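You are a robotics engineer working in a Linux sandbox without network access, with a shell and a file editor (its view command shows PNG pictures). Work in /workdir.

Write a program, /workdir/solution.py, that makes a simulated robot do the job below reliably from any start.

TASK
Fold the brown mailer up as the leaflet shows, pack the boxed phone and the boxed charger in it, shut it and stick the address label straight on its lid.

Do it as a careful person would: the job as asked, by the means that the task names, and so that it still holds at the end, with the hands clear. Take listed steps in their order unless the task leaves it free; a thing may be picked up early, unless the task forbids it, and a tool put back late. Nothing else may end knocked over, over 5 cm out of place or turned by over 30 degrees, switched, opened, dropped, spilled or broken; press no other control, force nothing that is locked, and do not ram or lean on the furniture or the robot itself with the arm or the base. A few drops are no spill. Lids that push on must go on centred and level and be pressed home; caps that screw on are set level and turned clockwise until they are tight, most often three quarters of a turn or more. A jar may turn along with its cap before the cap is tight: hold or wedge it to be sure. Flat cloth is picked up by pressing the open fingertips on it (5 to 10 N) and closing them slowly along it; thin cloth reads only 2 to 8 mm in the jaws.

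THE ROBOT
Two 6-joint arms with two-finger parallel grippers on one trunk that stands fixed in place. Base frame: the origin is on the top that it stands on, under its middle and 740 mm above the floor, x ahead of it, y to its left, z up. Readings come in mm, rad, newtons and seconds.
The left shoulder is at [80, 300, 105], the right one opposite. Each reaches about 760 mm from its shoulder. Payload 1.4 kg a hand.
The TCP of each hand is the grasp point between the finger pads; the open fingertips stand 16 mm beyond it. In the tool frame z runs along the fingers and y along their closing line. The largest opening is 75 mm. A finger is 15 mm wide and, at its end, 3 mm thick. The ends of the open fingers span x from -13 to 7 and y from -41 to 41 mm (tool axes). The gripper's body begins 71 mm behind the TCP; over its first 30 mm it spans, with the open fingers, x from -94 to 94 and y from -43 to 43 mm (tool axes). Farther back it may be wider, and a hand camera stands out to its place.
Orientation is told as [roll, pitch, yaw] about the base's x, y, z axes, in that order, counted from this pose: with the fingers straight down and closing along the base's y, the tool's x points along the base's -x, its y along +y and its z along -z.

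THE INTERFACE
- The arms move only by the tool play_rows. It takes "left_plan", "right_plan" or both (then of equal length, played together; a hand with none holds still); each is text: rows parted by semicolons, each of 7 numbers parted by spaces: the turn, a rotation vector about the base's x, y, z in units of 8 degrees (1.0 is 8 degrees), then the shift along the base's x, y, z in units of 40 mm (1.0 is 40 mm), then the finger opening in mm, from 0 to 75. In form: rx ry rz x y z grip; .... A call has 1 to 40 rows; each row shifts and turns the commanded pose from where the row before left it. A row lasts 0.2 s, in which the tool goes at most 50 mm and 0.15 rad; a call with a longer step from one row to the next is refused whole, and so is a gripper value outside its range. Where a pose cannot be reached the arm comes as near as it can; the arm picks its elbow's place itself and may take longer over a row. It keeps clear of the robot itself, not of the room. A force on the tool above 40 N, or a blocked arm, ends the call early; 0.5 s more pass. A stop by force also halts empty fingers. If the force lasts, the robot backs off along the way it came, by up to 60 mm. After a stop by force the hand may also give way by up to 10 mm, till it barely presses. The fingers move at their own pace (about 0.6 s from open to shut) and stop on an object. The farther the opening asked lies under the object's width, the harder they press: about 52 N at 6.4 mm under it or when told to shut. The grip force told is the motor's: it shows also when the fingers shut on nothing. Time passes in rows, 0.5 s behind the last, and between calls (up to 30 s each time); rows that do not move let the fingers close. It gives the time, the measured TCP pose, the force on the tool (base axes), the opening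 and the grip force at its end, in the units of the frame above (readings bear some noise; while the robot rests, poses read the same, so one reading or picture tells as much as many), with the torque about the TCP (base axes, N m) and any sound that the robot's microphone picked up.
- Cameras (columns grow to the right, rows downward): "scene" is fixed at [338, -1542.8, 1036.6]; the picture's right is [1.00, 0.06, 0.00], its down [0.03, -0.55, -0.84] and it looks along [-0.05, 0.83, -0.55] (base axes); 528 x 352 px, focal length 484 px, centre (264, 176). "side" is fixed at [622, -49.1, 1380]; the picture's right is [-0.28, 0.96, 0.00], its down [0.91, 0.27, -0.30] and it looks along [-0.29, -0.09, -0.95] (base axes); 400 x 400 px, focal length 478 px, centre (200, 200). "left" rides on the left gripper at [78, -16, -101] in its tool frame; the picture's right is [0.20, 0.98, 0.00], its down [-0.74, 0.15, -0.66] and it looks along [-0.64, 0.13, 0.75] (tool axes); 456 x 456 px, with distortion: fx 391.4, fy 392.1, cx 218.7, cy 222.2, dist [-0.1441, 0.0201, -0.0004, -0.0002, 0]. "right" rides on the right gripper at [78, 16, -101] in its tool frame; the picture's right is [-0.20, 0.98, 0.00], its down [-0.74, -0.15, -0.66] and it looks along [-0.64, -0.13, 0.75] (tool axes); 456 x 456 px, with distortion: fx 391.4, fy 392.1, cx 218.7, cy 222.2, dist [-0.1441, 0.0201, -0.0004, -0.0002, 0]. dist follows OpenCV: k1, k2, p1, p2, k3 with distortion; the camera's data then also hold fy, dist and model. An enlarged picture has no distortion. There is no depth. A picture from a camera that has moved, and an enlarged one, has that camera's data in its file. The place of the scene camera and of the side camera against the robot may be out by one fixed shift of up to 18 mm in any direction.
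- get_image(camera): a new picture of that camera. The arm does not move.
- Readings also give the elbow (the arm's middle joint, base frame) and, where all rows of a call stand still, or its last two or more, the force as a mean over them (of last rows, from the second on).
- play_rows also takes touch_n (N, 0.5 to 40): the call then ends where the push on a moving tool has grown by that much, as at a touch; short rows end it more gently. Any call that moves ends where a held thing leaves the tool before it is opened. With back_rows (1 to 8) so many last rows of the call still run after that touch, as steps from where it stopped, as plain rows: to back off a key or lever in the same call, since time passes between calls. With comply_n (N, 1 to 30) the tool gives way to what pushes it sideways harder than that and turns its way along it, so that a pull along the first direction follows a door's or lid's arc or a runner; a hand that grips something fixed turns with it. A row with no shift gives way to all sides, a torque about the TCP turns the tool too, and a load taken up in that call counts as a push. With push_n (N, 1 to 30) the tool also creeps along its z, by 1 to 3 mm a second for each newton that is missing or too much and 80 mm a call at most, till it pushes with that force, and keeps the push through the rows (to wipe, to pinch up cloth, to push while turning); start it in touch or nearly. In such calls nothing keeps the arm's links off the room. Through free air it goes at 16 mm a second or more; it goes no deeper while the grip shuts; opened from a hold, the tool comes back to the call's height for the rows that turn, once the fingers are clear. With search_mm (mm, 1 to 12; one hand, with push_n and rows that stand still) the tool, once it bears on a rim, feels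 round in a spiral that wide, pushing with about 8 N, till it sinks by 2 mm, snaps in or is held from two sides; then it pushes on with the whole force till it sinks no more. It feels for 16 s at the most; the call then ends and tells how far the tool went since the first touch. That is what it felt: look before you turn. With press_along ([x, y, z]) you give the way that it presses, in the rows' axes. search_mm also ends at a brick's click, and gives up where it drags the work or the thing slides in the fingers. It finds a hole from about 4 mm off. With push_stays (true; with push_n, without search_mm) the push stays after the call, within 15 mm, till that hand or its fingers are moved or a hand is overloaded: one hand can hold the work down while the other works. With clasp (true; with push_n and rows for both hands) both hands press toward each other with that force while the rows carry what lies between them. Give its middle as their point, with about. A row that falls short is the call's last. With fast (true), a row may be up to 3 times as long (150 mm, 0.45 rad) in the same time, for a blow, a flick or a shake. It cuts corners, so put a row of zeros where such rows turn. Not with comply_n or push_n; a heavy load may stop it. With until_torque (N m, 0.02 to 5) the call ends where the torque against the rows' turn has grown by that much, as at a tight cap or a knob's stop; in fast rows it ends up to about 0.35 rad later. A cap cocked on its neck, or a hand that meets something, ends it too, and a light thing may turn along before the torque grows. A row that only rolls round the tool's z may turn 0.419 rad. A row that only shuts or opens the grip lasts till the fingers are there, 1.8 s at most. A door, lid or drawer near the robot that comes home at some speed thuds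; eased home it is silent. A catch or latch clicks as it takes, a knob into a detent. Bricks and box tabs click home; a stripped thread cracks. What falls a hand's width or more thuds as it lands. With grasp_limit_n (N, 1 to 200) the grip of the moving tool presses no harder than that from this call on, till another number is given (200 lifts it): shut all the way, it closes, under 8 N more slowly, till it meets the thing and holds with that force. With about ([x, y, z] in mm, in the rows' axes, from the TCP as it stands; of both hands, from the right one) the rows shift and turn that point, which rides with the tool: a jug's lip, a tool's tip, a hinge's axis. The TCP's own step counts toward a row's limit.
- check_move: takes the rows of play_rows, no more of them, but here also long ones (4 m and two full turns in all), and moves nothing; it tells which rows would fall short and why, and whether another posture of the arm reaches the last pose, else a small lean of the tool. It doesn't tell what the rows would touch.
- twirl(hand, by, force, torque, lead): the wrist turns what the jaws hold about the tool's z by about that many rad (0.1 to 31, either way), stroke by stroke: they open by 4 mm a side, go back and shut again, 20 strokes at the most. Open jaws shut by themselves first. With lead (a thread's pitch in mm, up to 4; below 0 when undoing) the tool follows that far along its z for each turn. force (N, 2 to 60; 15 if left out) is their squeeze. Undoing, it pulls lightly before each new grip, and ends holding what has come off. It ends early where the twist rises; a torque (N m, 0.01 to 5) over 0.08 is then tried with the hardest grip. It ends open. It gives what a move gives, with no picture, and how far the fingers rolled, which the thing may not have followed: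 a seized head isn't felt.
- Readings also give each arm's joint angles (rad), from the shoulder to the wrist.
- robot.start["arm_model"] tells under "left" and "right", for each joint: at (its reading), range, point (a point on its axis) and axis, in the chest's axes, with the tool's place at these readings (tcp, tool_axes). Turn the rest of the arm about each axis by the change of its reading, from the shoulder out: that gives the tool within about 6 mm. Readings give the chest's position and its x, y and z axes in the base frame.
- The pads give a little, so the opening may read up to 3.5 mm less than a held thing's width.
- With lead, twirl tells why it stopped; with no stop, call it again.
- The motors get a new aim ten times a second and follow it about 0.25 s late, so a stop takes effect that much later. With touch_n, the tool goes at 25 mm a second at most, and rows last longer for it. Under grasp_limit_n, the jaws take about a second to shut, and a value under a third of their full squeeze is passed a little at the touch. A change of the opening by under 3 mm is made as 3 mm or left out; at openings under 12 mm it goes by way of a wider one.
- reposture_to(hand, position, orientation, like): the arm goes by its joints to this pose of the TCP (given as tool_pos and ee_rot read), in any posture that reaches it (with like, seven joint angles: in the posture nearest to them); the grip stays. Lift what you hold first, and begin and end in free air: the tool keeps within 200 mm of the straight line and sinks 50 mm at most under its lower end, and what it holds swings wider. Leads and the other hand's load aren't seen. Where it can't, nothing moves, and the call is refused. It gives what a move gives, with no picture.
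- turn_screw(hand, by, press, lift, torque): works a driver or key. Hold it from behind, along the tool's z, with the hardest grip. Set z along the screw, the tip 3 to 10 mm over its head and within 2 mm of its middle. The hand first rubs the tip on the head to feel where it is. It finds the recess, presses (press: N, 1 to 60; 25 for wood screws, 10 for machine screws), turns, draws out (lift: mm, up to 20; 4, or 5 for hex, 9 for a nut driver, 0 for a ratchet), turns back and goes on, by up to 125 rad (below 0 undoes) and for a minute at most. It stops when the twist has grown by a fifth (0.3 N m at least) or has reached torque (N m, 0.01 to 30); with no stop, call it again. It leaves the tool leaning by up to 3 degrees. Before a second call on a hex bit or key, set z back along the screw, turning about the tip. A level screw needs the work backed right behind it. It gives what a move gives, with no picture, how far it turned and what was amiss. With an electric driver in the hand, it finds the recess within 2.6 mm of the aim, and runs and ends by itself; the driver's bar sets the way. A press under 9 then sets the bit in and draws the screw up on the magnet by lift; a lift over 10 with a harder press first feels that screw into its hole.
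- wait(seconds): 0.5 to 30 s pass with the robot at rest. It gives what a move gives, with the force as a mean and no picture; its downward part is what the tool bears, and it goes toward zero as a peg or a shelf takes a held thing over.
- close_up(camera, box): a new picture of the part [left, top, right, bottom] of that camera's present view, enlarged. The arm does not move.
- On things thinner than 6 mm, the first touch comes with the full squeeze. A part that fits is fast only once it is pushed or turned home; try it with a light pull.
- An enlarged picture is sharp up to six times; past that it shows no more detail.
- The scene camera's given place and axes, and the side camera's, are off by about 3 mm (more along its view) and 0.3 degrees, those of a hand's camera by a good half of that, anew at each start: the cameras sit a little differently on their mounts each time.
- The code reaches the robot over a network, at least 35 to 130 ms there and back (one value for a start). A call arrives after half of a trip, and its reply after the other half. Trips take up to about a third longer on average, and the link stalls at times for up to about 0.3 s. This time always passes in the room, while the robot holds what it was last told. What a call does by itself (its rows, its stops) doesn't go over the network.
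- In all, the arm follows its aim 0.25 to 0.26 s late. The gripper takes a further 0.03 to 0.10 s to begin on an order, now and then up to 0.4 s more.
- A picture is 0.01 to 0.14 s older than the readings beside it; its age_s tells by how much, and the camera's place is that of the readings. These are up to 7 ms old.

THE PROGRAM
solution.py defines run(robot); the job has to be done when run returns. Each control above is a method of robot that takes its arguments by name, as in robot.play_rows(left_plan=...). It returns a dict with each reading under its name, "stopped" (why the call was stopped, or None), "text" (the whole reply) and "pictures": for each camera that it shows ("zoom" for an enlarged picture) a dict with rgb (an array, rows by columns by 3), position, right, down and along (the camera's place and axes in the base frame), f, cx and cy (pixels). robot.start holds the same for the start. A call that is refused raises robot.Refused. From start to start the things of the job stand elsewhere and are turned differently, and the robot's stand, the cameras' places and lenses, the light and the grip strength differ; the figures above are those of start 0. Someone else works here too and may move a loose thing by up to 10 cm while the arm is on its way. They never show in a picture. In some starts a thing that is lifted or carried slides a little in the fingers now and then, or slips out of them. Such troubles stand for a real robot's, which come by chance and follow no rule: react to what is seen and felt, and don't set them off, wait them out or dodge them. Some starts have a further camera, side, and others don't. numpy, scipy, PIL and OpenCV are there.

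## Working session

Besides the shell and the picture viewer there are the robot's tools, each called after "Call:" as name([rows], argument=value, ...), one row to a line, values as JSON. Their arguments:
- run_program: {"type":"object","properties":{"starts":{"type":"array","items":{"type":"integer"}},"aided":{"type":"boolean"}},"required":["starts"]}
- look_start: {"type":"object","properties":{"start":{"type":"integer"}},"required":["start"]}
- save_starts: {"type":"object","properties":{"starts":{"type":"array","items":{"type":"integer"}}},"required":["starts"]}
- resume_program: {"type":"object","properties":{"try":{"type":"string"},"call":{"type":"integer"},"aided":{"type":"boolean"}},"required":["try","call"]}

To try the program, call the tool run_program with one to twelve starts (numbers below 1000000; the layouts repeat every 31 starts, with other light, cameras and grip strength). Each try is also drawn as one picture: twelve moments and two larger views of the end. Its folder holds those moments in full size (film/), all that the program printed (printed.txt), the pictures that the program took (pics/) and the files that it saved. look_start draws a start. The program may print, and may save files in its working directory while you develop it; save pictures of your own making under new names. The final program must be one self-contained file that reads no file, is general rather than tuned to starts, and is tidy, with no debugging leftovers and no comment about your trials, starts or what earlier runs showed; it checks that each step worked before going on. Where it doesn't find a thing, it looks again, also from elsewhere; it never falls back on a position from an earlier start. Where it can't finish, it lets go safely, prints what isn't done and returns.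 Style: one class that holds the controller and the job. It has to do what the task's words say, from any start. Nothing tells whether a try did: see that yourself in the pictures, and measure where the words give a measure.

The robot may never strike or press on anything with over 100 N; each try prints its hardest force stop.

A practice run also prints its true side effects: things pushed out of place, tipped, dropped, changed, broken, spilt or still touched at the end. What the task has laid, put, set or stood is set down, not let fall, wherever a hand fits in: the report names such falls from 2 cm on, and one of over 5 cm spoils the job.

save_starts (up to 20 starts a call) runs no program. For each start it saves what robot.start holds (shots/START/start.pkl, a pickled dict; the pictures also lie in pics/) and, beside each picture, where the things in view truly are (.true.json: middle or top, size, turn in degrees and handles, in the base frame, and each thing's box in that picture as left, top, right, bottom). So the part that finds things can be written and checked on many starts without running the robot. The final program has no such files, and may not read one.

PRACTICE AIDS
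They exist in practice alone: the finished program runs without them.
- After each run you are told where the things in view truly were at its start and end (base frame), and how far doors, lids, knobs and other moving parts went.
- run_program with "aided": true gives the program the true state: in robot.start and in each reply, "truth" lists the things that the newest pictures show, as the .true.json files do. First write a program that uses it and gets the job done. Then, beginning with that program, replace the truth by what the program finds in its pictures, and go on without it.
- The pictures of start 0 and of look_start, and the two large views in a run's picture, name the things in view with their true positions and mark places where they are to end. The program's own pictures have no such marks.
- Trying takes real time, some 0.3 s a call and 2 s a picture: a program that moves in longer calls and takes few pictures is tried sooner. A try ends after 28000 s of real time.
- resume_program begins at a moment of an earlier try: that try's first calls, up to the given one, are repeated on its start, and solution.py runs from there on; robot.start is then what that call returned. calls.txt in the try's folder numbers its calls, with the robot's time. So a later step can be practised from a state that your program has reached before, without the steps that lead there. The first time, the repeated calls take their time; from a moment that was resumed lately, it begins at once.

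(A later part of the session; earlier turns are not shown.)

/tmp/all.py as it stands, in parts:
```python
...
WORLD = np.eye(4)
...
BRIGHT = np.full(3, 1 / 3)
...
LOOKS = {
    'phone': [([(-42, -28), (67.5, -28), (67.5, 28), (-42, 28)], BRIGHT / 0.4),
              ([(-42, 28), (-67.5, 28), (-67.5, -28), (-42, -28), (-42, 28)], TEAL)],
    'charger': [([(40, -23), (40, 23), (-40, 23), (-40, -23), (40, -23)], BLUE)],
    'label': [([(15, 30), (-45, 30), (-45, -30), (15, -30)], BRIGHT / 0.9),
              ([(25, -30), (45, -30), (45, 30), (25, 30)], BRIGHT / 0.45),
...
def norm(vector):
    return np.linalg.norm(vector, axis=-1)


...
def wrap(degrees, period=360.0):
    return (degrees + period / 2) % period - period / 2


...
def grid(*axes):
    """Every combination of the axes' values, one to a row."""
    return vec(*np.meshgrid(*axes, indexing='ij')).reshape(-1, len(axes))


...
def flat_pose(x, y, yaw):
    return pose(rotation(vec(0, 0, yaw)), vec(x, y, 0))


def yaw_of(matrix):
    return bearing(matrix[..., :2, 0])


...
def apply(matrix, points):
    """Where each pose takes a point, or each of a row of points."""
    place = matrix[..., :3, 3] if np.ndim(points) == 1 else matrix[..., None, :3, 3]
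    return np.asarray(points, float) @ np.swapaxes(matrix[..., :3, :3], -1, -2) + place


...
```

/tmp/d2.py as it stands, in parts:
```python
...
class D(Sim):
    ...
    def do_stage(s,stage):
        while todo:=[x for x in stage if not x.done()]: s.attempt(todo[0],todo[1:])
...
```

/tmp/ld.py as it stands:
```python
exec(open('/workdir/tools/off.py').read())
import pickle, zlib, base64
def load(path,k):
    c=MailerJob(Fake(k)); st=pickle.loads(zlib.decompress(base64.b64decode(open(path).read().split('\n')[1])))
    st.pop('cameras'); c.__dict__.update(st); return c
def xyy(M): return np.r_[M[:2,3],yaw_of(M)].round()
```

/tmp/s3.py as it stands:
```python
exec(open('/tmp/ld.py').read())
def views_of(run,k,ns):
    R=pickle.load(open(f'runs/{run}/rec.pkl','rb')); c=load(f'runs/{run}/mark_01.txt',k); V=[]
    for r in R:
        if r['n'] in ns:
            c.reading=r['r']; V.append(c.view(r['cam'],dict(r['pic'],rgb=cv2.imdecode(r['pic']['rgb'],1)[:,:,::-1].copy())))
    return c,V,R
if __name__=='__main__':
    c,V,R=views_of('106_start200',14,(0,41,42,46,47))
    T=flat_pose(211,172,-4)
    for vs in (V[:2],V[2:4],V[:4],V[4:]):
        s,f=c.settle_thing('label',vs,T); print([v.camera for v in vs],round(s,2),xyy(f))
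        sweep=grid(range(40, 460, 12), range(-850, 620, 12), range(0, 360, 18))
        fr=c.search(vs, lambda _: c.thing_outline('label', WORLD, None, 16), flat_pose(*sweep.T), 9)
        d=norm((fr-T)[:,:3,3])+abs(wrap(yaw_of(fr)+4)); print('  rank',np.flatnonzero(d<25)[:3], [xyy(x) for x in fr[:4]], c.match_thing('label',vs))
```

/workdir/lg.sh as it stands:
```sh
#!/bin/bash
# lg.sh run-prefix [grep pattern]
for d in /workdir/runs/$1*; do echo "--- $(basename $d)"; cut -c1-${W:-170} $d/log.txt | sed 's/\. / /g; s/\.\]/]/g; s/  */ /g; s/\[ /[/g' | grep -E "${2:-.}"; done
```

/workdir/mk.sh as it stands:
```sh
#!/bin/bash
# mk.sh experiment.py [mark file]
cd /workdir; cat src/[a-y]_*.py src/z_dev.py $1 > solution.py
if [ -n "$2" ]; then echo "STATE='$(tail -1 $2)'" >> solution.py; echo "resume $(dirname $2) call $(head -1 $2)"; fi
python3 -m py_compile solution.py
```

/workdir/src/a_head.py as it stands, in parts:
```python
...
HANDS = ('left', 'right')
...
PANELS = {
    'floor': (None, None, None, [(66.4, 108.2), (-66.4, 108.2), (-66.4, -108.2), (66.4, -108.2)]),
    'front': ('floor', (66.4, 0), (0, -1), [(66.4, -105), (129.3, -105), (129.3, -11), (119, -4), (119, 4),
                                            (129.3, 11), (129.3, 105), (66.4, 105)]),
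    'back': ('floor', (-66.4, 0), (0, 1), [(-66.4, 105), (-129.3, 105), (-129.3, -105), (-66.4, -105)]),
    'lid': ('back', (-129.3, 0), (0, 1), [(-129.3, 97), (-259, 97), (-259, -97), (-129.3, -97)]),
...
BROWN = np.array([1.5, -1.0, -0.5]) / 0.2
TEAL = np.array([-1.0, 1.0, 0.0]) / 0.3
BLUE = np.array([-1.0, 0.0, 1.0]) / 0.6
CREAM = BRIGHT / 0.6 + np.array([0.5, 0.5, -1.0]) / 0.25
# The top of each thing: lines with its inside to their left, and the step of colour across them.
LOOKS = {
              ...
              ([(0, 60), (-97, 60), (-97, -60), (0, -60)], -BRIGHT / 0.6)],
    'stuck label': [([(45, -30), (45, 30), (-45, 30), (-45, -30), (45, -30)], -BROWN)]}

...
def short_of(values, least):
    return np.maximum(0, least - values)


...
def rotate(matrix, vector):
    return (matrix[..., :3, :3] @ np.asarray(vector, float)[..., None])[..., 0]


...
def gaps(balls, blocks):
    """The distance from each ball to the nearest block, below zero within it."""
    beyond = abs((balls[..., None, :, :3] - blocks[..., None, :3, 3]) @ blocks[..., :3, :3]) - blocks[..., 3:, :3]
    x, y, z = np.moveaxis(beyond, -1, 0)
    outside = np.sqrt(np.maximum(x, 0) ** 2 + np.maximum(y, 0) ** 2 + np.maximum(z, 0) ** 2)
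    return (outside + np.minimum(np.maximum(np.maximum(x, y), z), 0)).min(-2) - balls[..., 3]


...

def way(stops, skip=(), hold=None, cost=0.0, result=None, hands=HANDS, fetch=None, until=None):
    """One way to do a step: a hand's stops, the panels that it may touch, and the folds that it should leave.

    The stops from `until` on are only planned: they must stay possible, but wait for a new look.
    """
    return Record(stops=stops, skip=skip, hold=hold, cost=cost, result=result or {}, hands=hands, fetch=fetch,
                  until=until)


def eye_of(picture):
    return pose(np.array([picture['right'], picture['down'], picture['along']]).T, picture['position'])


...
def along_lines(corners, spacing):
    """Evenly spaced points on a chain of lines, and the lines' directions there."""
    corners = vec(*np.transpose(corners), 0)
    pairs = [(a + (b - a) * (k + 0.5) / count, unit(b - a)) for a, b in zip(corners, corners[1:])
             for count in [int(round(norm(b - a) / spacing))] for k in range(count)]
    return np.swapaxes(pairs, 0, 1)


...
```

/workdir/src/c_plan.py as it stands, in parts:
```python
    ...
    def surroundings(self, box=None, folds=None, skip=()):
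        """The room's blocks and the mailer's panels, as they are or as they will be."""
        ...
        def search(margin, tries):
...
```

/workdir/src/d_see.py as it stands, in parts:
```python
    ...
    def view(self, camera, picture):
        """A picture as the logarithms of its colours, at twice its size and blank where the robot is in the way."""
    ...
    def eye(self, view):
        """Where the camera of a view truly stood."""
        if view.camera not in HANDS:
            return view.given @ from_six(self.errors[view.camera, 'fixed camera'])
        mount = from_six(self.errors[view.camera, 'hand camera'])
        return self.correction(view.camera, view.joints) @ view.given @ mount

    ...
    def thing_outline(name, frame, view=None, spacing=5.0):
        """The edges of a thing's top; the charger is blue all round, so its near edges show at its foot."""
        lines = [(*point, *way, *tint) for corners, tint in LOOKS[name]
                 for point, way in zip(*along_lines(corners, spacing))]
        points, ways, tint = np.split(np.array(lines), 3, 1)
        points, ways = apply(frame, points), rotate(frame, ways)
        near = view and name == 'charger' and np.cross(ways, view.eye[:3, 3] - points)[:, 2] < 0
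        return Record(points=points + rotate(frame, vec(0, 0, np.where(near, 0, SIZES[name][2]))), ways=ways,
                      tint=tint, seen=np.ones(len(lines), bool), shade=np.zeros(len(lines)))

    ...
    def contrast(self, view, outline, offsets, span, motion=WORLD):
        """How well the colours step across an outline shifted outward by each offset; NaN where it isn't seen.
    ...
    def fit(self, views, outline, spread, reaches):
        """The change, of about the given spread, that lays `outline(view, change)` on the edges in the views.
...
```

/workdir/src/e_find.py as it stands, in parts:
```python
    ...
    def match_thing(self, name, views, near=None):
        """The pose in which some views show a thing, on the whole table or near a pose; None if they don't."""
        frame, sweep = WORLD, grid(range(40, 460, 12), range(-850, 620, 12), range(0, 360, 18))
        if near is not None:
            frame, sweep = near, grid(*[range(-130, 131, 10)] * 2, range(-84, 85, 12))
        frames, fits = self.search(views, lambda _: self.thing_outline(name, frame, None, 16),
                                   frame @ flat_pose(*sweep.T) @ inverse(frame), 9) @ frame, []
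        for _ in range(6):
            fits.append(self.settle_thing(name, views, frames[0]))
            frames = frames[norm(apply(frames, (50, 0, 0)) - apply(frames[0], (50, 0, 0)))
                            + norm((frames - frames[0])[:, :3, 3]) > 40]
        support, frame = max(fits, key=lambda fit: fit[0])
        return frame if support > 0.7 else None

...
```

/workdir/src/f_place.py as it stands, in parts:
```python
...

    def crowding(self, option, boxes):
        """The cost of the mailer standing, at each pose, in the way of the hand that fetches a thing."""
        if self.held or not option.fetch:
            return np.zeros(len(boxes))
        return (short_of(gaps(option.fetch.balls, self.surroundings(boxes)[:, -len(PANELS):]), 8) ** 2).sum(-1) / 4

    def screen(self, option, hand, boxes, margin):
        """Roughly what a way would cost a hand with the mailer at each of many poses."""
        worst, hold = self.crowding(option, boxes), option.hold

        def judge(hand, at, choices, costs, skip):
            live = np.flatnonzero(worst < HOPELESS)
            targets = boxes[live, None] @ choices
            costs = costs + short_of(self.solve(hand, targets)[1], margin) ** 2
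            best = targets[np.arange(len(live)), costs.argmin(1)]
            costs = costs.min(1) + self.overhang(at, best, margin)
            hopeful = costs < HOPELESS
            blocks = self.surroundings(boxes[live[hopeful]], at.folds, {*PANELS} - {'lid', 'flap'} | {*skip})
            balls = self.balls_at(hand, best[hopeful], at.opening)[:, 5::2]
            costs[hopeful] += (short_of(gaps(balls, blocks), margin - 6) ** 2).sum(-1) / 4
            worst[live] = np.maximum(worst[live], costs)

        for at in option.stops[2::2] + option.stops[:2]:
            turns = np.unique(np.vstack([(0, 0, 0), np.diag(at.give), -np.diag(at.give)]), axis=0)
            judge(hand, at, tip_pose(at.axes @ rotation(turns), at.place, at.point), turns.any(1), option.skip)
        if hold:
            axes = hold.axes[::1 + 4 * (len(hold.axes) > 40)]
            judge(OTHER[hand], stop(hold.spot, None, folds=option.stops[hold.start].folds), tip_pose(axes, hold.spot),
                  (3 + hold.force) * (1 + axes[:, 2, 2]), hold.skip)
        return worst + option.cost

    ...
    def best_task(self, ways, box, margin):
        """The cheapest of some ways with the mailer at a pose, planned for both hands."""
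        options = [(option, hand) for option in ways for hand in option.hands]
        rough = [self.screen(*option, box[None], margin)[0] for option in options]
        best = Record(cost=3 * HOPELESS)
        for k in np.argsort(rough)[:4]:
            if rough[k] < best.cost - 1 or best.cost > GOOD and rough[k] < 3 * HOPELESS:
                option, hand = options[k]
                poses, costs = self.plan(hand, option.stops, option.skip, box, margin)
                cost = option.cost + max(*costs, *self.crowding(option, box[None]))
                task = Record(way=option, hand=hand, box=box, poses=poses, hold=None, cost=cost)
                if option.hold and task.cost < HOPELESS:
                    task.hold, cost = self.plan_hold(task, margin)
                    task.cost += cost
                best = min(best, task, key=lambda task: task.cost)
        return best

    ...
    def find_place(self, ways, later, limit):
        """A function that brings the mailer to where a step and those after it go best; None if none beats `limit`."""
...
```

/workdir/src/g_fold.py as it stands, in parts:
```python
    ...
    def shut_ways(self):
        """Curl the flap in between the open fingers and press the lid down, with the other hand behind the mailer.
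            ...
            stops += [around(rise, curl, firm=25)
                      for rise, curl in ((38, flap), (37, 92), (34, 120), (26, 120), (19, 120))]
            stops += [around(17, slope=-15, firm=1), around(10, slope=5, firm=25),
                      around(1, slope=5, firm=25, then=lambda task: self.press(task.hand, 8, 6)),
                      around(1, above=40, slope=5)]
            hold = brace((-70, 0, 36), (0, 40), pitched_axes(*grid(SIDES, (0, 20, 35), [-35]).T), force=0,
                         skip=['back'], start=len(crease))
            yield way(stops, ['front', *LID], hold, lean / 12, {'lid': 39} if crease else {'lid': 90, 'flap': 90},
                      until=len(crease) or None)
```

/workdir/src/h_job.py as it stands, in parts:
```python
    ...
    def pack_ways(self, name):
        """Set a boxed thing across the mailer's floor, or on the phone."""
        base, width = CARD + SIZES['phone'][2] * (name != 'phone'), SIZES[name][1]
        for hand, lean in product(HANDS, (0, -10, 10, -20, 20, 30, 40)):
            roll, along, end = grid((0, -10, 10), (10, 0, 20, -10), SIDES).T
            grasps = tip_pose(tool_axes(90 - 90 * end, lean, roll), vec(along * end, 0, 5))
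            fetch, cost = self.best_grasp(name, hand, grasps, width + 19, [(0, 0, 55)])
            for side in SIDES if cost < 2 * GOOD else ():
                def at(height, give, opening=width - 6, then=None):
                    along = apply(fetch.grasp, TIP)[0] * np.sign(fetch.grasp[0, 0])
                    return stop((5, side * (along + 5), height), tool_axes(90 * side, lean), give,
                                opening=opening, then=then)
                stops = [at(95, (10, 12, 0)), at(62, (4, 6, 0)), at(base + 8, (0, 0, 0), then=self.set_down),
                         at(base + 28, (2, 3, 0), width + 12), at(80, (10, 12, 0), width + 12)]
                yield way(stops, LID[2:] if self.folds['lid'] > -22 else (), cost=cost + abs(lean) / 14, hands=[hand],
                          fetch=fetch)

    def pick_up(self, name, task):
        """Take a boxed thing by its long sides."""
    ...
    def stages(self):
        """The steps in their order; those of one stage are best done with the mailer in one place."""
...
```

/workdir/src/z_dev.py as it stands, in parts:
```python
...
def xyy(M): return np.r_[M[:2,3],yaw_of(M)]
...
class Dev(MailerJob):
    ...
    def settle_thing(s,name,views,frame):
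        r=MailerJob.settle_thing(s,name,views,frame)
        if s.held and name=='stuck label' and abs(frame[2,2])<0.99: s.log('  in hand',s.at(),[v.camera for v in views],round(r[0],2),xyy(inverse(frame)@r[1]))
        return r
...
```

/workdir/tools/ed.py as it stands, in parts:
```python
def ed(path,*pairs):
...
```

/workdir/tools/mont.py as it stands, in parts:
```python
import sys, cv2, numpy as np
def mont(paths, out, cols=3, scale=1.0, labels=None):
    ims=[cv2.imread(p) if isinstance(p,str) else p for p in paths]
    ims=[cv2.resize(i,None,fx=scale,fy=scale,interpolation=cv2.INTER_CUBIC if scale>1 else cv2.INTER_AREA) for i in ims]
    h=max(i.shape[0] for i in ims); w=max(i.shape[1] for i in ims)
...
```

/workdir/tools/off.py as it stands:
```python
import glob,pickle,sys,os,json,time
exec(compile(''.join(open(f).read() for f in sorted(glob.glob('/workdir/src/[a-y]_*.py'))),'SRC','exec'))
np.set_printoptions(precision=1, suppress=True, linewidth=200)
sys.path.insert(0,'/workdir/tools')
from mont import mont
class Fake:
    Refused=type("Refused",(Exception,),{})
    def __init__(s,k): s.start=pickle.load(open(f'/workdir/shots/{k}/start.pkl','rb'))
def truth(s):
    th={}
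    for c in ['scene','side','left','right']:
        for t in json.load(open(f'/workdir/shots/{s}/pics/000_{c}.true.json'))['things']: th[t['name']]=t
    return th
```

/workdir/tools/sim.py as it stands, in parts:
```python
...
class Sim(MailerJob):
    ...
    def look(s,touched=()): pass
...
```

```bash
cd /workdir; cat > /tmp/s4.py <<'E'
exec(open('/tmp/s3.py').read().split("if __name__")[0])
import re
runs=sorted(glob.glob('runs/106_*')+glob.glob('runs/087_*'))
out={}
for d in runs:
    run=d[5:]; k=int(run.split('start')[1])%31
    R=pickle.load(open(d+'/rec.pkl','rb')); full=[r['n'] for r in R if r['cam'] in('side','scene') and r['pic']['f']<600 and r['n']<60 and not r['things']]
    c,V,R=views_of(run,k,set(full)); V=[v for v in V if v.camera in ('side','scene')][:4]
    t=R[0]['truth']['address label']; T=flat_pose(*t['centre'][:2],t['yaw']-90)
    line=f'{run} {xyy(T)}'
    for vs in (V,[v for v in V if v.camera=='scene']):
        s,f=c.settle_thing('label',vs,T)
        st=np.hstack([c.contrast(v,c.thing_outline('label',f,v),np.linspace(-2,2,5),2.0)[0] for v in vs]); st=np.clip(np.nan_to_num(st).max(1),0,1)
        parts=np.split(st,np.cumsum([12,12,12,4,12,4,19,24]))
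        line+=f' | {s:.2f} '+' '.join(f'{p.mean()*10:.0f}' for p in parts)
    print(line,flush=True)
E
python3 /tmp/s4.py
```

```text
087_start155 [240. 216.  -7.] | 0.90 10 10 10 10 10 10 6 9 9 | 0.67 5 9 10 10 10 10 0 6 9
087_start156 [287. 117.  12.] | 0.84 10 10 10 10 10 10 10 9 1 | 0.79 10 10 10 10 10 10 10 7 1
087_start157 [240. 167. -16.] | 0.83 10 10 10 10 10 10 10 9 1 | 0.48 10 2 6 10 9 9 9 0 0
087_start158 [192. 113. -20.] | 0.85 10 10 10 10 10 10 7 7 8 | 0.51 10 1 9 10 10 7 6 2 0
087_start159 [242. 392. -10.] | 0.84 10 10 10 10 10 10 10 10 1 | 0.83 10 10 10 10 10 10 10 10 0
087_start161 [250. 514. -13.] | 0.83 10 10 10 10 10 10 9 10 1 | 0.73 10 10 10 10 10 10 5 8 0
087_start162 [286. 155.   0.] | 0.83 10 10 10 10 10 10 9 9 1 | 0.78 10 10 10 10 10 9 9 8 0
087_start163 [181.  91. -36.] | 0.87 10 10 10 10 10 10 9 8 6 | 0.50 6 1 7 10 10 8 8 2 2
087_start167 [274. 160.   9.] | 0.84 10 10 10 10 10 10 9 9 2 | 0.75 10 10 10 10 10 10 6 8 2
087_start176 [326. 293.  -3.] | 0.91 10 10 10 10 10 10 8 9 7 | 0.81 10 10 10 10 10 10 3 9 7
106_start195 [182.  96.  21.] | 0.82 10 10 10 10 10 10 9 9 1 | 0.78 10 10 10 10 10 10 7 9 1
106_start197 [371. 167.  -5.] | 0.97 10 10 10 10 10 10 10 10 8 | 0.84 10 10 10 10 10 9 10 10 0
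106_start199 [367. 341.  -7.] | 0.96 10 10 10 10 10 10 9 10 9 | 0.83 10 10 9 10 10 10 2 9 9
106_start200 [211. 172.  -4.] | 0.65 10 10 10 10 10 10 6 3 1 | 0.28 9 2 0 0 5 9 5 0 0
106_start201 [252. 181.   9.] | 0.91 10 10 10 10 10 10 7 9 9 | 0.76 10 10 10 10 10 10 6 7 3
106_start202 [355. 155. -19.] | 0.94 10 10 10 10 10 10 10 10 7 | 0.83 10 10 10 10 10 9 10 10 1
106_start203 [251. 169.   0.] | 0.80 10 10 10 10 10 10 8 9 1 | 0.30 0 0 0 4 0 0 7 9 0
106_start204 [176. 144.  17.] | 0.81 10 10 10 10 10 10 6 9 3 | 0.57 5 9 10 10 8 10 1 8 0
106_start205 [257. 256.  -2.] | 0.97 10 10 10 10 10 10 10 9 9 | 0.81 10 10 10 10 10 10 10 9 0
106_start206 [302. 176.  -7.] | 0.93 10 10 10 10 10 10 9 9 8 | 0.75 10 9 10 10 10 9 9 7 1
106_start208 [180. 131.  12.] | 0.83 10 10 10 10 10 10 6 9 5 | 0.58 9 10 10 10 10 10 0 3 3
106_start209 [215. 122.  -2.] | 0.82 10 10 10 10 10 10 9 9 1 | 0.70 10 10 10 10 10 10 7 5 1
```

```bash
cd /workdir; cat > /tmp/s5.py <<'E'
exec(open('/tmp/s3.py').read().split("if __name__")[0])
runs=sorted(glob.glob('runs/106_*')+glob.glob('runs/087_*'))
OLD=LOOKS['label']
NEW=OLD[:2]+[([(-30, 60), (-70, 60)], -BRIGHT / 0.6),([(-97, 20), (-97, -20)], -BRIGHT / 0.6),([(-70, -60), (-30, -60)], -BRIGHT / 0.6)]
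def cands(c,name,views):
    sweep=grid(range(40, 460, 12), range(-850, 620, 12), range(0, 360, 18))
    frames=c.search(views, lambda _: c.thing_outline(name, WORLD, None, 16), flat_pose(*sweep.T), 9); fits=[]
    for _ in range(10):
        fits.append(c.settle_thing(name, views, frames[0]))
        frames = frames[norm(apply(frames, (50, 0, 0)) - apply(frames[0], (50, 0, 0)))+ norm((frames - frames[0])[:, :3, 3]) > 40]
    return fits
for d in runs[int(sys.argv[1])::2]:
    run=d[5:]; k=int(run.split('start')[1])%31
    R=pickle.load(open(d+'/rec.pkl','rb')); full=[r['n'] for r in R if r['cam'] in('side','scene') and r['pic']['f']<600 and r['n']<60 and not r['things']]
    c,V,R=views_of(run,k,set(full)); V=[v for v in V if v.camera in ('side','scene')][:4]
    t=R[0]['truth']['address label']; T=flat_pose(*t['centre'][:2],t['yaw']-90)
    line=f'{run}'
    for L in (OLD,NEW):
      LOOKS['label']=L
      for vs in (V,[v for v in V if v.camera=='scene']):
        fits=cands(c,'label',vs); ok=[norm((f-T)[:3,3])<12 and abs(wrap(yaw_of(f)-yaw_of(T)))<8 for s,f in fits]
        good=max([(s,-i) for i,((s,f),o) in enumerate(zip(fits,ok)) if o]+[(0,0)]); bad=max([(s,norm((f-T)[:3,3]),wrap(yaw_of(f)-yaw_of(T))) for (s,f),o in zip(fits,ok) if not o])
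        line+=f' | {good[0]:.2f}#{-good[1]} x{bad[0]:.2f}({bad[1]:.0f},{bad[2]:.0f})'
    print(line,flush=True)
E
(python3 /tmp/s5.py 0 > /tmp/o0 &  python3 /tmp/s5.py 1 > /tmp/o1; wait); sort /tmp/o0 /tmp/o1
```

```text
087_start155 | 0.90#6 x0.56(64,-179) | 0.67#4 x0.43(2,180) | 0.94#3 x0.72(2,179) | 0.77#0 x0.59(2,179)
087_start156 | 0.84#0 x0.54(21,71) | 0.80#0 x0.46(21,72) | 0.90#9 x0.64(1,-179) | 0.85#0 x0.60(2,-178)
087_start157 | 0.83#0 x0.62(1,180) | 0.48#6 x0.51(87,-170) | 0.89#7 x0.74(2,179) | 0.62#5 x0.56(3,177)
087_start158 | 0.85#4 x0.70(2,-12) | 0.51#3 x0.54(85,-177) | 0.92#0 x0.79(2,-12) | 0.62#8 x0.57(2,178)
087_start159 | 0.85#0 x0.53(6,-27) | 0.84#1 x0.53(40,89) | 0.90#0 x0.65(4,-179) | 0.90#8 x0.65(4,-179)
087_start161 | 0.83#0 x0.67(23,90) | 0.73#0 x0.65(24,90) | 0.89#0 x0.70(2,-179) | 0.84#0 x0.68(3,-179)
087_start162 | 0.83#0 x0.56(4,151) | 0.78#0 x0.55(93,178) | 0.89#0 x0.81(5,-15) | 0.87#0 x0.77(5,-14)
087_start163 | 0.88#4 x0.73(3,173) | 0.50#9 x0.60(21,91) | 0.95#6 x0.85(4,176) | 0.60#9 x0.62(3,174)
087_start167 | 0.84#0 x0.60(19,70) | 0.75#0 x0.50(2,-23) | 0.90#1 x0.67(20,68) | 0.86#0 x0.64(2,-22)
087_start176 | 0.90#7 x0.57(23,87) | 0.81#2 x0.48(2,180) | 0.94#8 x0.68(1,180) | 0.87#7 x0.66(2,179)
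106_start195 | 0.82#5 x0.60(2,-20) | 0.79#0 x0.63(2,-16) | 0.90#0 x0.77(1,-14) | 0.84#0 x0.76(1,-14)
106_start197 | 0.97#4 x0.52(104,-179) | 0.84#1 x0.53(108,-176) | 0.98#5 x0.70(2,179) | 0.90#1 x0.73(4,-24)
106_start199 | 0.96#8 x0.58(1,180) | 0.84#8 x0.40(1019,90) | 0.98#0 x0.74(1,180) | 0.86#0 x0.61(1,-179)
106_start200 | 0.65#4 x0.52(23,82) | 0.28#9 x0.40(458,-163) | 0.78#0 x0.69(4,-9) | 0.38#6 x0.38(461,-157)
106_start201 | 0.91#4 x0.54(7,-26) | 0.76#0 x0.51(3,-23) | 0.93#3 x0.66(3,179) | 0.87#0 x0.63(3,180)
106_start202 | 0.95#0 x0.73(3,-12) | 0.83#0 x0.54(1,175) | 0.97#5 x0.83(3,-12) | 0.89#0 x0.81(3,-12)
106_start203 | 0.80#0 x0.54(36,90) | 0.00#0 x0.43(55,89) | 0.86#4 x0.71(1,-179) | 0.00#0 x0.38(170,-2)
106_start204 | 0.81#0 x0.55(5,-39) | 0.57#0 x0.44(84,2) | 0.86#0 x0.77(1,-10) | 0.62#2 x0.59(2,-13)
106_start205 | 0.97#0 x0.83(3,-8) | 0.82#0 x0.73(1,-9) | 0.98#0 x0.86(6,13) | 0.89#0 x0.86(0,-8)
106_start206 | 0.93#0 x0.56(1,-179) | 0.76#0 x0.52(43,95) | 0.94#3 x0.70(1,180) | 0.84#0 x0.67(2,175)
106_start208 | 0.84#5 x0.61(2,-178) | 0.58#2 x0.57(3,-178) | 0.88#2 x0.74(3,179) | 0.78#2 x0.73(3,-178)
106_start209 | 0.82#0 x0.69(3,-9) | 0.70#1 x0.59(3,-9) | 0.88#0 x0.67(4,-179) | 0.85#0 x0.66(5,-179)
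```

```bash
cd /workdir; cat tools/ed.py; cat > /tmp/e1.py <<'E'
exec(open('/workdir/tools/ed.py').read())
ed('a_head.py',("# The top of each thing: lines","(45, -30)], -BROWN)]}"),'''# The top of each thing: lines with its inside to their left, the step of colour across them, and whether the sides
# below them have the top's colour.
LOOKS = {
    'phone': [([(-42, -28), (67.5, -28), (67.5, 28), (-42, 28)], BRIGHT / 0.4, False),
              ([(-42, 28), (-67.5, 28), (-67.5, -28), (-42, -28), (-42, 28)], TEAL, False)],
    'charger': [([(40, -23), (40, 23), (-40, 23), (-40, -23), (40, -23)], BLUE, True)],
    'label': [([(15, 30), (-45, 30), (-45, -30), (15, -30)], BRIGHT / 0.9, False),
              ([(25, -30), (45, -30), (45, 30), (25, 30)], BRIGHT / 0.45, False),
              ([(0, 60), (-97, 60), (-97, -60), (0, -60)], -BRIGHT / 0.6, True)],
    'stuck label': [([(45, -30), (45, 30), (-45, 30), (-45, -30), (45, -30)], -BROWN, False)]}''')
E
cat tools/ed.py >/dev/null
```

```text
def ed(path,*pairs):
    p='/workdir/src/'+path; s=open(p).read()
    for a,b in zip(pairs[::2],pairs[1::2]):
        if isinstance(a,tuple):
            i=s.index(a[0]); j=s.index(a[1],i) if a[1] else len(s); s=s[:i]+b+s[j:]
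        else:
            assert s.count(a)>=1,(path,a); s=s.replace(a,b)
    open(p,'w').write(s)
```

```bash
cd /workdir; cat > /tmp/e1.py <<'E'
exec(open('/workdir/tools/ed.py').read())
ed('a_head.py',("# The top of each thing: lines","\n\n\ndef vec"),'''# The top of each thing: lines with its inside to their left, the step of colour across them, and whether the sides
# below them have the top's colour.
LOOKS = {
    'phone': [([(-42, -28), (67.5, -28), (67.5, 28), (-42, 28)], BRIGHT / 0.4, False),
              ([(-42, 28), (-67.5, 28), (-67.5, -28), (-42, -28), (-42, 28)], TEAL, False)],
    'charger': [([(40, -23), (40, 23), (-40, 23), (-40, -23), (40, -23)], BLUE, True)],
    'label': [([(15, 30), (-45, 30), (-45, -30), (15, -30)], BRIGHT / 0.9, False),
              ([(25, -30), (45, -30), (45, 30), (25, 30)], BRIGHT / 0.45, False),
              ([(0, 60), (-97, 60), (-97, -60), (0, -60)], -BRIGHT / 0.6, True)],
    'stuck label': [([(45, -30), (45, 30), (-45, 30), (-45, -30), (45, -30)], -BROWN, False)]}''')
ed('d_see.py',('        """The edges of a thing\'s top; the charger','        return Record(points=points + rotate'),'''        """The edges of a thing's top; where the sides have its colour, the near edges show at their foot."""
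        lines = [(*point, *way, *tint, solid) for corners, tint, solid in LOOKS[name]
                 for point, way in zip(*along_lines(corners, spacing))]
        points, ways, tint, solid = np.split(np.array(lines), (3, 6, 9), 1)
        points, ways = apply(frame, points), rotate(frame, ways)
        near = view and solid[:, 0] * np.cross(ways, view.eye[:3, 3] - points)[:, 2] < 0
''')
E
python3 /tmp/e1.py; sed -i 's/for L in (OLD,NEW)/for L in (OLD,)/' /tmp/s5.py; (python3 /tmp/s5.py 0 > /tmp/o0 &  python3 /tmp/s5.py 1 > /tmp/o1; wait); sort /tmp/o0 /tmp/o1; python3 /tmp/s4.py | tail -12
```

```text
087_start155 | 0.91#0 x0.54(1,180) | 0.67#4 x0.44(1,180)
087_start156 | 0.99#8 x0.62(3,24) | 0.97#8 x0.46(2,178)
087_start157 | 0.97#0 x0.54(1,-179) | 0.65#0 x0.41(2,-180)
087_start158 | 0.89#0 x0.81(2,-12) | 0.67#3 x0.47(12,42)
087_start159 | 1.00#0 x0.63(8,-23) | 0.99#1 x0.49(4,180)
087_start161 | 0.98#0 x0.67(8,-19) | 0.88#0 x0.64(7,-18)
087_start162 | 0.97#1 x0.58(16,57) | 0.94#1 x0.51(5,178)
087_start163 | 0.95#6 x0.59(3,179) | 0.65#9 x0.45(3,176)
087_start167 | 0.96#1 x0.62(5,-25) | 0.88#0 x0.57(1,-21)
087_start176 | 0.98#0 x0.52(1,-179) | 0.92#0 x0.49(2,180)
106_start195 | 0.96#5 x0.62(3,-21) | 0.93#0 x0.71(1,-14)
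106_start197 | 1.00#0 x0.47(25,-64) | 0.99#0 x0.59(36,3)
106_start199 | 1.00#0 x0.57(1,180) | 0.95#8 x0.40(1022,89)
106_start200 | 0.80#0 x0.59(9,-10) | 0.45#9 x0.32(424,-162)
106_start201 | 0.93#0 x0.58(7,-25) | 0.88#0 x0.55(7,-25)
106_start202 | 0.99#5 x0.86(3,-11) | 0.98#4 x0.57(0,179)
106_start203 | 0.95#8 x0.50(8,-35) | 0.00#0 x0.39(59,-93)
106_start204 | 0.92#0 x0.78(1,-10) | 0.68#0 x0.61(2,-11)
106_start205 | 0.98#0 x0.91(3,-9) | 0.98#0 x0.90(3,-9)
106_start206 | 0.96#0 x0.54(1,-180) | 0.90#0 x0.50(2,179)
106_start208 | 0.90#2 x0.57(2,-178) | 0.58#2 x0.53(3,-180)
106_start209 | 0.96#0 x0.82(3,-10) | 0.85#1 x0.73(3,-9)
106_start195 [182.  96.  21.] | 0.96 10 10 10 10 10 10 9 9 10 | 0.93 10 10 10 10 10 10 7 9 10
106_start197 [371. 167.  -5.] | 1.00 10 10 10 10 10 10 10 10 10 | 0.99 10 10 10 10 10 9 10 10 10
106_start199 [367. 341.  -7.] | 1.00 10 10 10 10 10 10 10 10 10 | 0.95 10 10 10 10 10 10 10 9 9
106_start200 [211. 172.  -4.] | 0.80 10 10 10 10 10 10 7 3 10 | 0.45 9 3 0 0 5 9 5 0 10
106_start201 [252. 181.   9.] | 0.93 10 10 10 10 10 10 7 9 10 | 0.88 10 10 10 10 10 10 6 7 10
106_start202 [355. 155. -19.] | 0.99 10 10 10 10 10 10 10 10 10 | 0.98 10 10 10 10 10 9 10 10 10
106_start203 [251. 169.   0.] | 0.95 10 10 10 10 10 10 8 9 10 | 0.47 0 0 0 4 0 0 7 9 10
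106_start204 [176. 144.  17.] | 0.92 10 10 10 10 10 10 6 9 10 | 0.69 7 9 10 10 9 10 2 4 10
106_start205 [257. 256.  -2.] | 0.98 10 10 10 10 10 10 10 9 10 | 0.98 10 10 10 10 10 10 10 9 10
106_start206 [302. 176.  -7.] | 0.96 10 10 10 10 10 10 9 9 10 | 0.90 10 10 10 10 10 9 8 7 10
106_start208 [180. 131.  12.] | 0.90 10 10 10 10 10 10 6 9 10 | 0.58 9 10 10 10 10 10 0 3 3
106_start209 [215. 122.  -2.] | 0.96 10 10 10 10 10 10 9 9 10 | 0.85 10 10 10 10 10 10 7 5 10
```

```bash
cd /workdir; cat > /tmp/e2.py <<'E'
exec(open('/workdir/tools/ed.py').read())
ed('e_find.py',"        support, frame = max(fits, key=lambda fit: fit[0])\n","        support, frame = self.settle_thing(name, views, max(fits, key=lambda fit: fit[0])[1])\n")
ed('a_head.py',("def way(stops","\n\ndef eye_of"),'''def way(stops, skip=(), hold=None, cost=0.0, result=None, hands=HANDS, fetch=None, until=None, loose=False):
    """One way to do a step: a hand's stops, the panels that it may touch, and the folds that it should leave.

    The stops from `until` on are only planned: they must stay possible, but wait for a new look. A `loose` way
    doesn't hold the mailer, which may then slide or rock toward its front.
    """
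    return Record(stops=stops, skip=skip, hold=hold, cost=cost, result=result or {}, hands=hands, fetch=fetch,
                  until=until, loose=loose)
''')
ed('f_place.py',("    def crowding(","    def screen("),'''    def place_cost(self, option, boxes):
        """The cost, at each pose, of a loose mailer lying near the table's edge or in the way of a fetching hand."""
        costs = (short_of(self.edge - boxes[:, 0, 3], np.maximum(65, 115 * boxes[:, 0, 0]) * option.loose) / 6) ** 2
        if option.fetch and not self.held:
            costs += (short_of(gaps(option.fetch.balls, self.surroundings(boxes)[:, -len(PANELS):]), 8) ** 2).sum(1) / 4
        return costs

''',"self.crowding(option, boxes)","self.place_cost(option, boxes)","self.crowding(option, box[None])","self.place_cost(option, box[None])")
ed('g_fold.py',"until=len(crease) or None)","until=len(crease) or None, loose=True)")
ed('h_job.py',"                          fetch=fetch)\n\n    def pick_up","                          fetch=fetch, loose=True)\n\n    def pick_up")
E
python3 /tmp/e2.py; cat sim.sh; cat tools/sim.py
```

```text
#!/bin/bash
# sim.sh K... : planning-only simulation on two cores
cd /workdir; printf '%s\n' "$@" | OMP_NUM_THREADS=1 xargs -P2 -n1 python3 tools/sim.py > /tmp/sim.txt 2>&1
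grep -i "giving\|Error" /tmp/sim.txt; grep '^[0-9]' /tmp/sim.txt | sort -n | awk '{n=0; m=""; for(i=3;i<=NF;i++){if($i~/^C/)n++; if($i~/:[lr][0-9][0-9]/)m=m" "$i} printf "%s:%s/%d%s%s; ", $1,$2,n,m,($NF~/down/?"":" FAIL")}'
# planning-only simulation: python3 tools/sim.py K...
exec(open('/workdir/tools/off.py').read())
WALL={0:632,4:728,6:780,13:636,19:540,21:648,30:572,7:480}
def xyy(M): return np.r_[M[:2,3],yaw_of(M)].round()
class Sim(MailerJob):
    def __init__(s,k):
        super().__init__(Fake(k)); t=truth(k); m=t['brown mailer']; s.k=k; s.out=[]
        s.box=flat_pose(*m['centre'][:2],wrap(m['yaw']-90,180)); s.edge={6:365,15:365,13:398}.get(k,410); s.wall=WALL.get(k,436)
        for n,q,d in(('phone','boxed phone',0),('charger','boxed charger',0),('label','address label',90)):
            x=t[q]; s.things[n]=flat_pose(*x['centre'][:2],x['yaw']-d+90*(n!='label' and x['size'][1]>x['size'][0]))
        s.things['feeder']=s.things['label']@shift((-LABEL_ON_FEEDER,0,0))
    def survey(s): s.last_seen=s.state()
    def look(s,touched=()): pass
    def carry(s,grips,boxes): s.box=boxes[-1]; s.out.append(f'C{"".join(h[0] for h in grips)}{xyy(s.box)}'); return True
    def follow(s,task):
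        if s.name.endswith('down'): s.finished.add('rubbing')
        s.heard='click'; s.folds.update(task.way.result); s.out.append(f'{s.name}:{task.hand[0]}{task.cost:.0f}'); s.last=task
    def pack(s,name,task): s.follow(task); s.finished.add(name); del s.things[name]
    def label(s,task): s.follow(task); s.label_place=flat_pose(0,20,0)
    def back_off(s): pass
    def attempt(s,step,later):
        s.name=''.join(w[:2] for w in step.name.split() if w not in('the','a','an','in','on','wall'))+'down'*step.name.endswith('down'); MailerJob.attempt(s,step,later)
Fake.Refused=KeyError if 0 else type('Refused',(Exception,),{})
if __name__=='__main__':
  for k in map(int,sys.argv[1:]):
    c=Sim(k); t=time.time()
    try: c.work()
    except RuntimeError as e: c.out.append(f'!!{c.name} {e}')
    print(k,f'{time.time()-t:.0f}s',' '.join(c.out).replace('.','').replace('[ ','[').replace('  ',' ').replace('  ',' '),flush=True)
```

```bash
cd /workdir; cat > dev/y5.py <<'E'
PEEK=0; TRIES=3; ALL=(16,); LAST=16
def exp(c):
    c.k=15; c.do_stage([*c.stages()][-1])
E
./mk.sh dev/y5.py runs/106_start204/mark_16.txt; cat > /tmp/p1.py <<'E'
exec(open('/tmp/ld.py').read())
for run in sys.argv[1:]:
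    c=load(f'runs/106_start{run}/mark_16.txt',int(run)%31); W=[*c.shut_ways()]; t=c.best_task(W,c.box,5); print(run,xyy(c.box),round(c.edge),t.cost)
    c.carry=lambda g,b:(print('  carry',list(g),xyy(b[-1]),c.best_task(W,b[-1],5).cost),True)[1]
    st=[*c.stages()][-1]; b=c.find_place(W,st[3:],80); b and b()
E
python3 /tmp/p1.py 204 201; (./sim.sh $(seq 0 30) > /tmp/sim_out.txt 2>&1 &)
```

```text
resume runs/106_start204 call 484
204 [370. -88.  26.] 415 120.0
  carry ['right'] [ 325. -238.  -54.] 3.1492105337996907
201 [342. -70.  10.] 366 120.0
  carry ['right'] [ 297. -250.  -60.] 2.381710533799691
```

Call:
resume_program(try="106_start204", call=484, aided=true)

```text
start 204: the program ran to its end; ended at 1289 s after 75 calls; force stops 0; side effects: none; picture: runs/107_start204/film.png
truly, at the start (base frame, mm): brown mailer middle [260.0, -190.0, 2.0], turned 110.0 degrees; boxed phone middle [315.0, -612.0, 9.0], turned -95.0 degrees; brown mailer inside top [256.0, -191.0, 3.0], turned 110.0 degrees; boxed charger middle [194.0, -588.0, 10.0], turned -41.0 degrees; address label middle [176.0, 144.0, 75.0], turned 107.0 degrees; brown mailer left front ear middle [396.0, -284.0, 2.0], turned to -0.0 degrees (shut 90.0, open 0.0); brown mailer left outer wall middle [307.0, -321.0, 2.0], turned to 0.0 degrees (shut 90.0, open 0.0); brown mailer left wall top middle [319.0, -354.0, 2.0], turned to 0.0 degrees (shut 90.0, open 0.0); brown mailer left inner wall middle [330.0, -386.0, 2.0], turned to 0.0 degrees (shut 90.0, open 0.0); brown mailer front wall middle [352.0, -156.0, 2.0], turned to 0.0 degrees (shut 90.0, open 0.0); brown mailer left back ear middle [214.0, -349.0, 2.0], turned to 0.0 degrees (shut 90.0, open 0.0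); brown mailer back wall middle [167.0, -223.0, 2.0], turned to -0.0 degrees (shut 90.0, open 0.0); brown mailer right front ear middle [305.0, -30.0, 2.0], turned to -0.0 degrees (shut 90.0, open 0.0); brown mailer left lid wing middle [116.0, -369.0, 2.0], turned to 0.0 degrees (shut 90.0, open 0.0); label feeder middle [140.0, 133.0, 38.0], turned 107.0 degrees; brown mailer right outer wall middle [212.0, -58.0, 2.0], turned to 0.0 degrees (shut 90.0, open 0.0)
truly, at the end (base frame, mm): brown mailer middle [319.0, -232.0, 2.0], turned 37.0 degrees; boxed phone middle [328.0, -231.0, 12.0], turned -143.0 degrees; brown mailer inside top [317.0, -229.0, 3.0], turned 37.0 degrees; boxed charger middle [325.0, -231.0, 31.0], turned -144.0 degrees; address label middle [176.0, 144.0, 75.0], turned 107.0 degrees; brown mailer back wall middle [280.0, -179.0, 33.0], turned to 90.7 degrees (shut 90.0, open 0.0); brown mailer lid middle [319.0, -231.0, 62.0], turned to 91.4 degrees (shut 90.0, open 0.0); brown mailer right back ear middle [382.0, -140.0, 31.0], turned to 89.6 degrees (shut 90.0, open 0.0); brown mailer left back ear middle [213.0, -266.0, 31.0], turned to 89.6 degrees (shut 90.0, open 0.0); brown mailer right wall top middle [404.0, -169.0, 65.0], turned to 83.7 degrees (shut 90.0, open 0.0); brown mailer right lid wing middle [394.0, -176.0, 39.0], turned to 97.6 degrees (shut 90.0, open 0.0); brown mailer left wall top middle [235.0, -295.0, 65.0], turned to 84.1 degrees (shut 90.0, open 0.0); brown mailer left lid wing middle [243.0, -288.0, 39.0], turned to 95.7 degrees (shut 90.0, open 0.0); brown mailer right inner wall middle [400.0, -171.0, 34.0], turned to 95.6 degrees (shut 90.0, open 0.0); brown mailer left inner wall middle [238.0, -292.0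, 34.0], turned to 95.2 degrees (shut 90.0, open 0.0); brown mailer right outer wall middle [406.0, -167.0, 33.0], turned to 89.6 degrees (shut 90.0, open 0.0)
truly, parts that move: brown mailer left front ear turns from 90 (shut) to 0 (open) degrees: -0 at the start, -71.5 to 155.9 on the way, 89.6 at the end; brown mailer left outer wall turns from 90 (shut) to 0 (open) degrees: 0 at the start, -0.1 to 90.4 on the way, 89.6 at the end; brown mailer left wall top turns from 90 (shut) to 0 (open) degrees: 0 at the start, 0 to 100.2 on the way, 84.1 at the end; brown mailer left inner wall turns from 90 (shut) to 0 (open) degrees: 0 at the start, 0 to 107.7 on the way, 95.2 at the end; brown mailer front wall turns from 90 (shut) to 0 (open) degrees: 0 at the start, 0 to 158.9 on the way, 89.3 at the end; brown mailer left back ear turns from 90 (shut) to 0 (open) degrees: 0 at the start, -73.3 to 144.2 on the way, 89.6 at the end; brown mailer back wall turns from 90 (shut) to 0 (open) degrees: -0 at the start, -0.1 to 160.4 on the way, 90.7 at the end; brown mailer right front ear turns from 90 (shut) to 0 (open) degrees: -0 at the start, -71.5 to 163.6 on the way, 89.6 at the end
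```

```bash
cd /workdir; W=150 ./lg.sh 107; cat /tmp/sim_out.txt
```

```text
--- 107_start204
== 16 shut the lid #485 1171s
#485 1171s carry r[66 -55 36] to [325 -238 -54]
 T#495 1202s [321 -237 -53] 
#495 1202s do r cost 3.1/1.2 hold [-70 0 36] z [0.6 0 -0.8]
 #499 1212s s1 r[-153 1 168] lag[1 -1 -1] F[-2 -1 2] w27 box[11 -1 -0] flap=80 lid=-43
 #501 1213s s2 r[-120 1 182] lag[2 -1 1] F[-3 2 3] w27 box[20 -1 1] back=91 lid=-32
 #503 1215s s3 r[-83 1 191] lag[0 -1 -1] F[-3 3 8] w27 box[20 -1 1] flap=95 lid=-16
 #505 1217s s4 r[-38 2 190] lag[-7 -2 -4] F[0 1 7] w28 box[20 -1 1] flap=101 lid=4
 #507 1218s s5 r[1 3 176] lag[-13 -3 -4] F[1 -3 3] w28 box[20 -1 1] flap=99 lid=24
 #509 1220s s6 r[28 3 152] lag[-12 -3 -4] F[2 -1 4] w28 box[13 -0 1] flap=90 lid=42
 #511 1222s s7 r[45 1 120] lag[-8 -1 -2] F[0 0 5] w28 box[3 -1 -0] flap=77 lid=61
 #514 1230s s8 r[53 1 84] lag[-5 -1 -1] F[0 0 3] w27 box[3 -1 -0] flap=71 lid=81
 #516 1232s s9 r[45 -0 107] lag[-4 0 1] F[1 -1 -1] w28 lid=70
 #518 1233s s10 r[31 1 135] lag[-5 -1 1] F[1 -1 -0] w28 lid=56
 #520 1235s s11 r[15 1 177] lag[-0 -1 1] F[1 -1 -1] w27 lid=50
 T#524 1240s [321 -237 -53] lid=50
#524 1240s do r cost 3.0/1.2 hold [-70 -0 36] z [0.6 -0 -0.8]
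 #532 1259s s1 r[38 -1 126] lag[0 -0 1] F[3 2 3] w58 lid=53
 #535 1262s s2 r[36 -0 118] lag[-5 0 1] F[5 2 2] w50 flap=87 lid=56
 #539 1266s s3 r[31 1 111] lag[-15 -3 7] F[7 2 3] w37 box[-4 1 0] back=90 flap=110 lid=64
 #541 1267s s4 r[36 1 96] lag[-12 -4 6] F[2 1 1] w37 box[-4 1 0] flap=112 lid=72
 #543 1269s s5 r[39 0 83] lag[-10 -3 6] F[4 1 3] w37 box[-5 1 0] lid=79
 #547 1273s s6 r[42 -0 90] lag[4 1 -1] F[-0 -1 1] w37 box[-4 1 0] flap=100 lid=75
 #549 1275s s7 r[47 -1 83] lag[4 1 1] F[0 0 1] w37 box[-4 1 0] flap=97 lid=81
 #552 1279s s8 r[49 -1 66] lag[4 2 4] F[-0 0 7] w37 box[-4 1 0] back=91 flap=89 lid=91
 #554 1281s s9 r[66 -1 105] lag[2 1 6] F[-2 -2 -2] w75 box[-4 1 0]
 T#558 1285s [319 -232 -53] lid=91 flap=88 w-=96(+9)
== 17 stick the label on #559 1289s
EXC KeyboardInterrupt() exp:2100>do_stage:1912>attempt:2086
end #559 1289s real 243 cpu 17
Giving up: cannot stick the label on: the arms find no way to do it.
0:39s/7; 1:33s/8; 2:122s/12; 3:54s/7; 4:36s/6; 5:44s/8; 6:29s/7 stla:l16; 7:43s/8; 8:38s/8; 9:55s/9 shli:l11 shli:l10; 10:63s/9; 11:47s/8; 12:45s/9; 13:46s/7; 14:47s/8; 15:47s/10 shli:r21 shli:r21; 16:42s/6; 17:58s/6; 18:48s/8; 19:42s/7; 20:42s/7; 21:61s/6 pach:r27; 22:60s/6; 23:64s/8; 24:80s/7 FAIL; 25:58s/7; 26:39s/7; 27:41s/10; 28:41s/10; 29:56s/9; 30:52s/8; 
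```

```bash
cd /workdir; for k in 24 15 21 6 9 2; do grep "^$k " /tmp/sim.txt | sed 's/.*fofl/fofl/' ; done; cat > /tmp/t1.py <<'E'
exec(open('/workdir/tools/off.py').read())
for k in range(31):
    t=truth(k); print(k,*[f"{n[-7:]} {np.r_[t[n]['centre'][:2],t[n]['yaw']].astype(int).tolist()}" for n in('brown mailer','boxed phone','boxed charger','address label')])
E
python3 /tmp/t1.py | sed 's/, /,/g'
```

```text
fofl:l0 Cr[326 -100 155] fowi:r1 fowi:l8 paph:r0 pach:r0 Cr[326 -190 -135] Cr[326 -340 -85] shli:r2 shli:r2
fofl:l0 Cr[253 -364 -10] fowi:l1 Cr[283 -364 -140] fowi:l1 paph:r0 pach:r0 Cr[283 -124 -20] shli:r21 shli:r21 stla:r0 prladodown:r0
fofl:l1 Cr[309 -102 157] fowi:r1 fowi:l2 Cr[324 -42 47] paph:r0 pach:r27 shli:l4 shli:l2 stla:l4 prladodown:r0
fofl:r0 fowi:r1 fowi:l2 Cl[278 73 113] Cl[293 103 63] paph:r1 pach:l2 shli:l3 shli:l1 stla:l16 prladodown:l0
fofl:l0 Cr[256 -379 -7] fowi:l1 Cr[286 -349 -137] fowi:l1 Cr[256 -169 3] paph:r0 pach:r0 Cr[331 -79 33] shli:l11 shli:l10 stla:r4 prladodown:r0
fofl:l1 Cr[326 -78 159] fowi:r1 fowi:l2 Cl[311 12 -31] Cr[326 12 -41] Cr[311 12 -31] paph:r1 Cr[326 12 -41] Cr[311 12 -31] pach:r1 Cr[326 12 -41] Cr[311 12 -31] shli:r3 shli:r2 stla:l4 prladodown:l0
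0  mailer [233,-131,70] d phone [309,-468,90] charger [186,-474,-100] s label [240,216,83]
1  mailer [293,-226,91] d phone [299,-630,112] charger [157,-593,177] s label [287,117,102]
2  mailer [251,-228,119] d phone [312,-614,-166] charger [173,-538,15] s label [240,167,74]
3  mailer [270,-182,117] d phone [313,-671,99] charger [131,-635,-149] s label [192,113,70]
4  mailer [263,59,93] d phone [286,-313,-107] charger [154,-248,93] s label [242,392,80]
5  mailer [312,-187,82] d phone [280,-626,62] charger [134,-594,91] s label [258,169,84]
6  mailer [233,133,103] d phone [258,-230,-36] charger [147,-195,-91] s label [250,514,77]
7  mailer [248,-196,55] d phone [311,-659,-6] charger [163,-582,-59] s label [286,155,90]
8  mailer [239,-241,65] d phone [276,-662,-92] charger [153,-600,90] s label [181,91,54]
9  mailer [271,-229,73] d phone [318,-631,-31] charger [161,-581,18] s label [182,96,111]
10  mailer [246,-210,70] d phone [317,-620,155] charger [171,-581,-68] s label [219,191,89]
11  mailer [303,-208,90] d phone [272,-644,174] charger [180,-541,-75] s label [371,167,85]
12  mailer [237,-206,124] d phone [285,-567,33] charger [147,-605,131] s label [274,160,99]
13  mailer [262,17,92] d phone [286,-343,-174] charger [173,-410,87] s label [367,341,83]
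14  mailer [238,-233,96] d phone [268,-674,109] charger [148,-605,-168] s label [211,172,86]
15  mailer [223,-184,80] d phone [272,-572,122] charger [114,-630,125] s label [252,181,99]
16  mailer [305,-149,94] d phone [281,-654,83] charger [167,-546,27] s label [355,155,71]
17  mailer [282,-210,107] d phone [276,-653,87] charger [161,-545,152] s label [251,169,90]
18  mailer [260,-190,110] d phone [315,-612,-95] charger [194,-588,-41] s label [176,144,107]
19  mailer [256,-159,66] d phone [310,-454,-15] charger [158,-498,69] s label [257,256,88]
20  mailer [291,-220,84] d phone [280,-664,86] charger [131,-609,67] s label [302,176,83]
21  mailer [249,18,117] d phone [289,-396,-22] charger [171,-386,-81] s label [326,293,87]
22  mailer [265,-153,74] d phone [280,-602,-102] charger [152,-495,-33] s label [180,131,102]
23  mailer [280,-226,114] d phone [290,-663,82] charger [167,-636,-29] s label [215,122,88]
24  mailer [281,-220,115] d phone [295,-641,75] charger [185,-605,65] s label [243,87,80]
25  mailer [265,-232,72] d phone [246,-620,-70] charger [135,-629,-9] s label [161,124,107]
26  mailer [310,-238,81] d phone [282,-614,-145] charger [129,-553,99] s label [233,138,124]
27  mailer [271,-250,60] d phone [275,-595,94] charger [164,-541,96] s label [354,88,89]
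28  mailer [249,-290,87] d phone [315,-657,-119] charger [142,-611,-59] s label [332,119,114]
29  mailer [273,-234,113] d phone [320,-620,-139] charger [151,-635,126] s label [297,105,69]
30  mailer [229,-73,59] d phone [319,-525,-109] charger [168,-498,142] s label [251,267,99]
```

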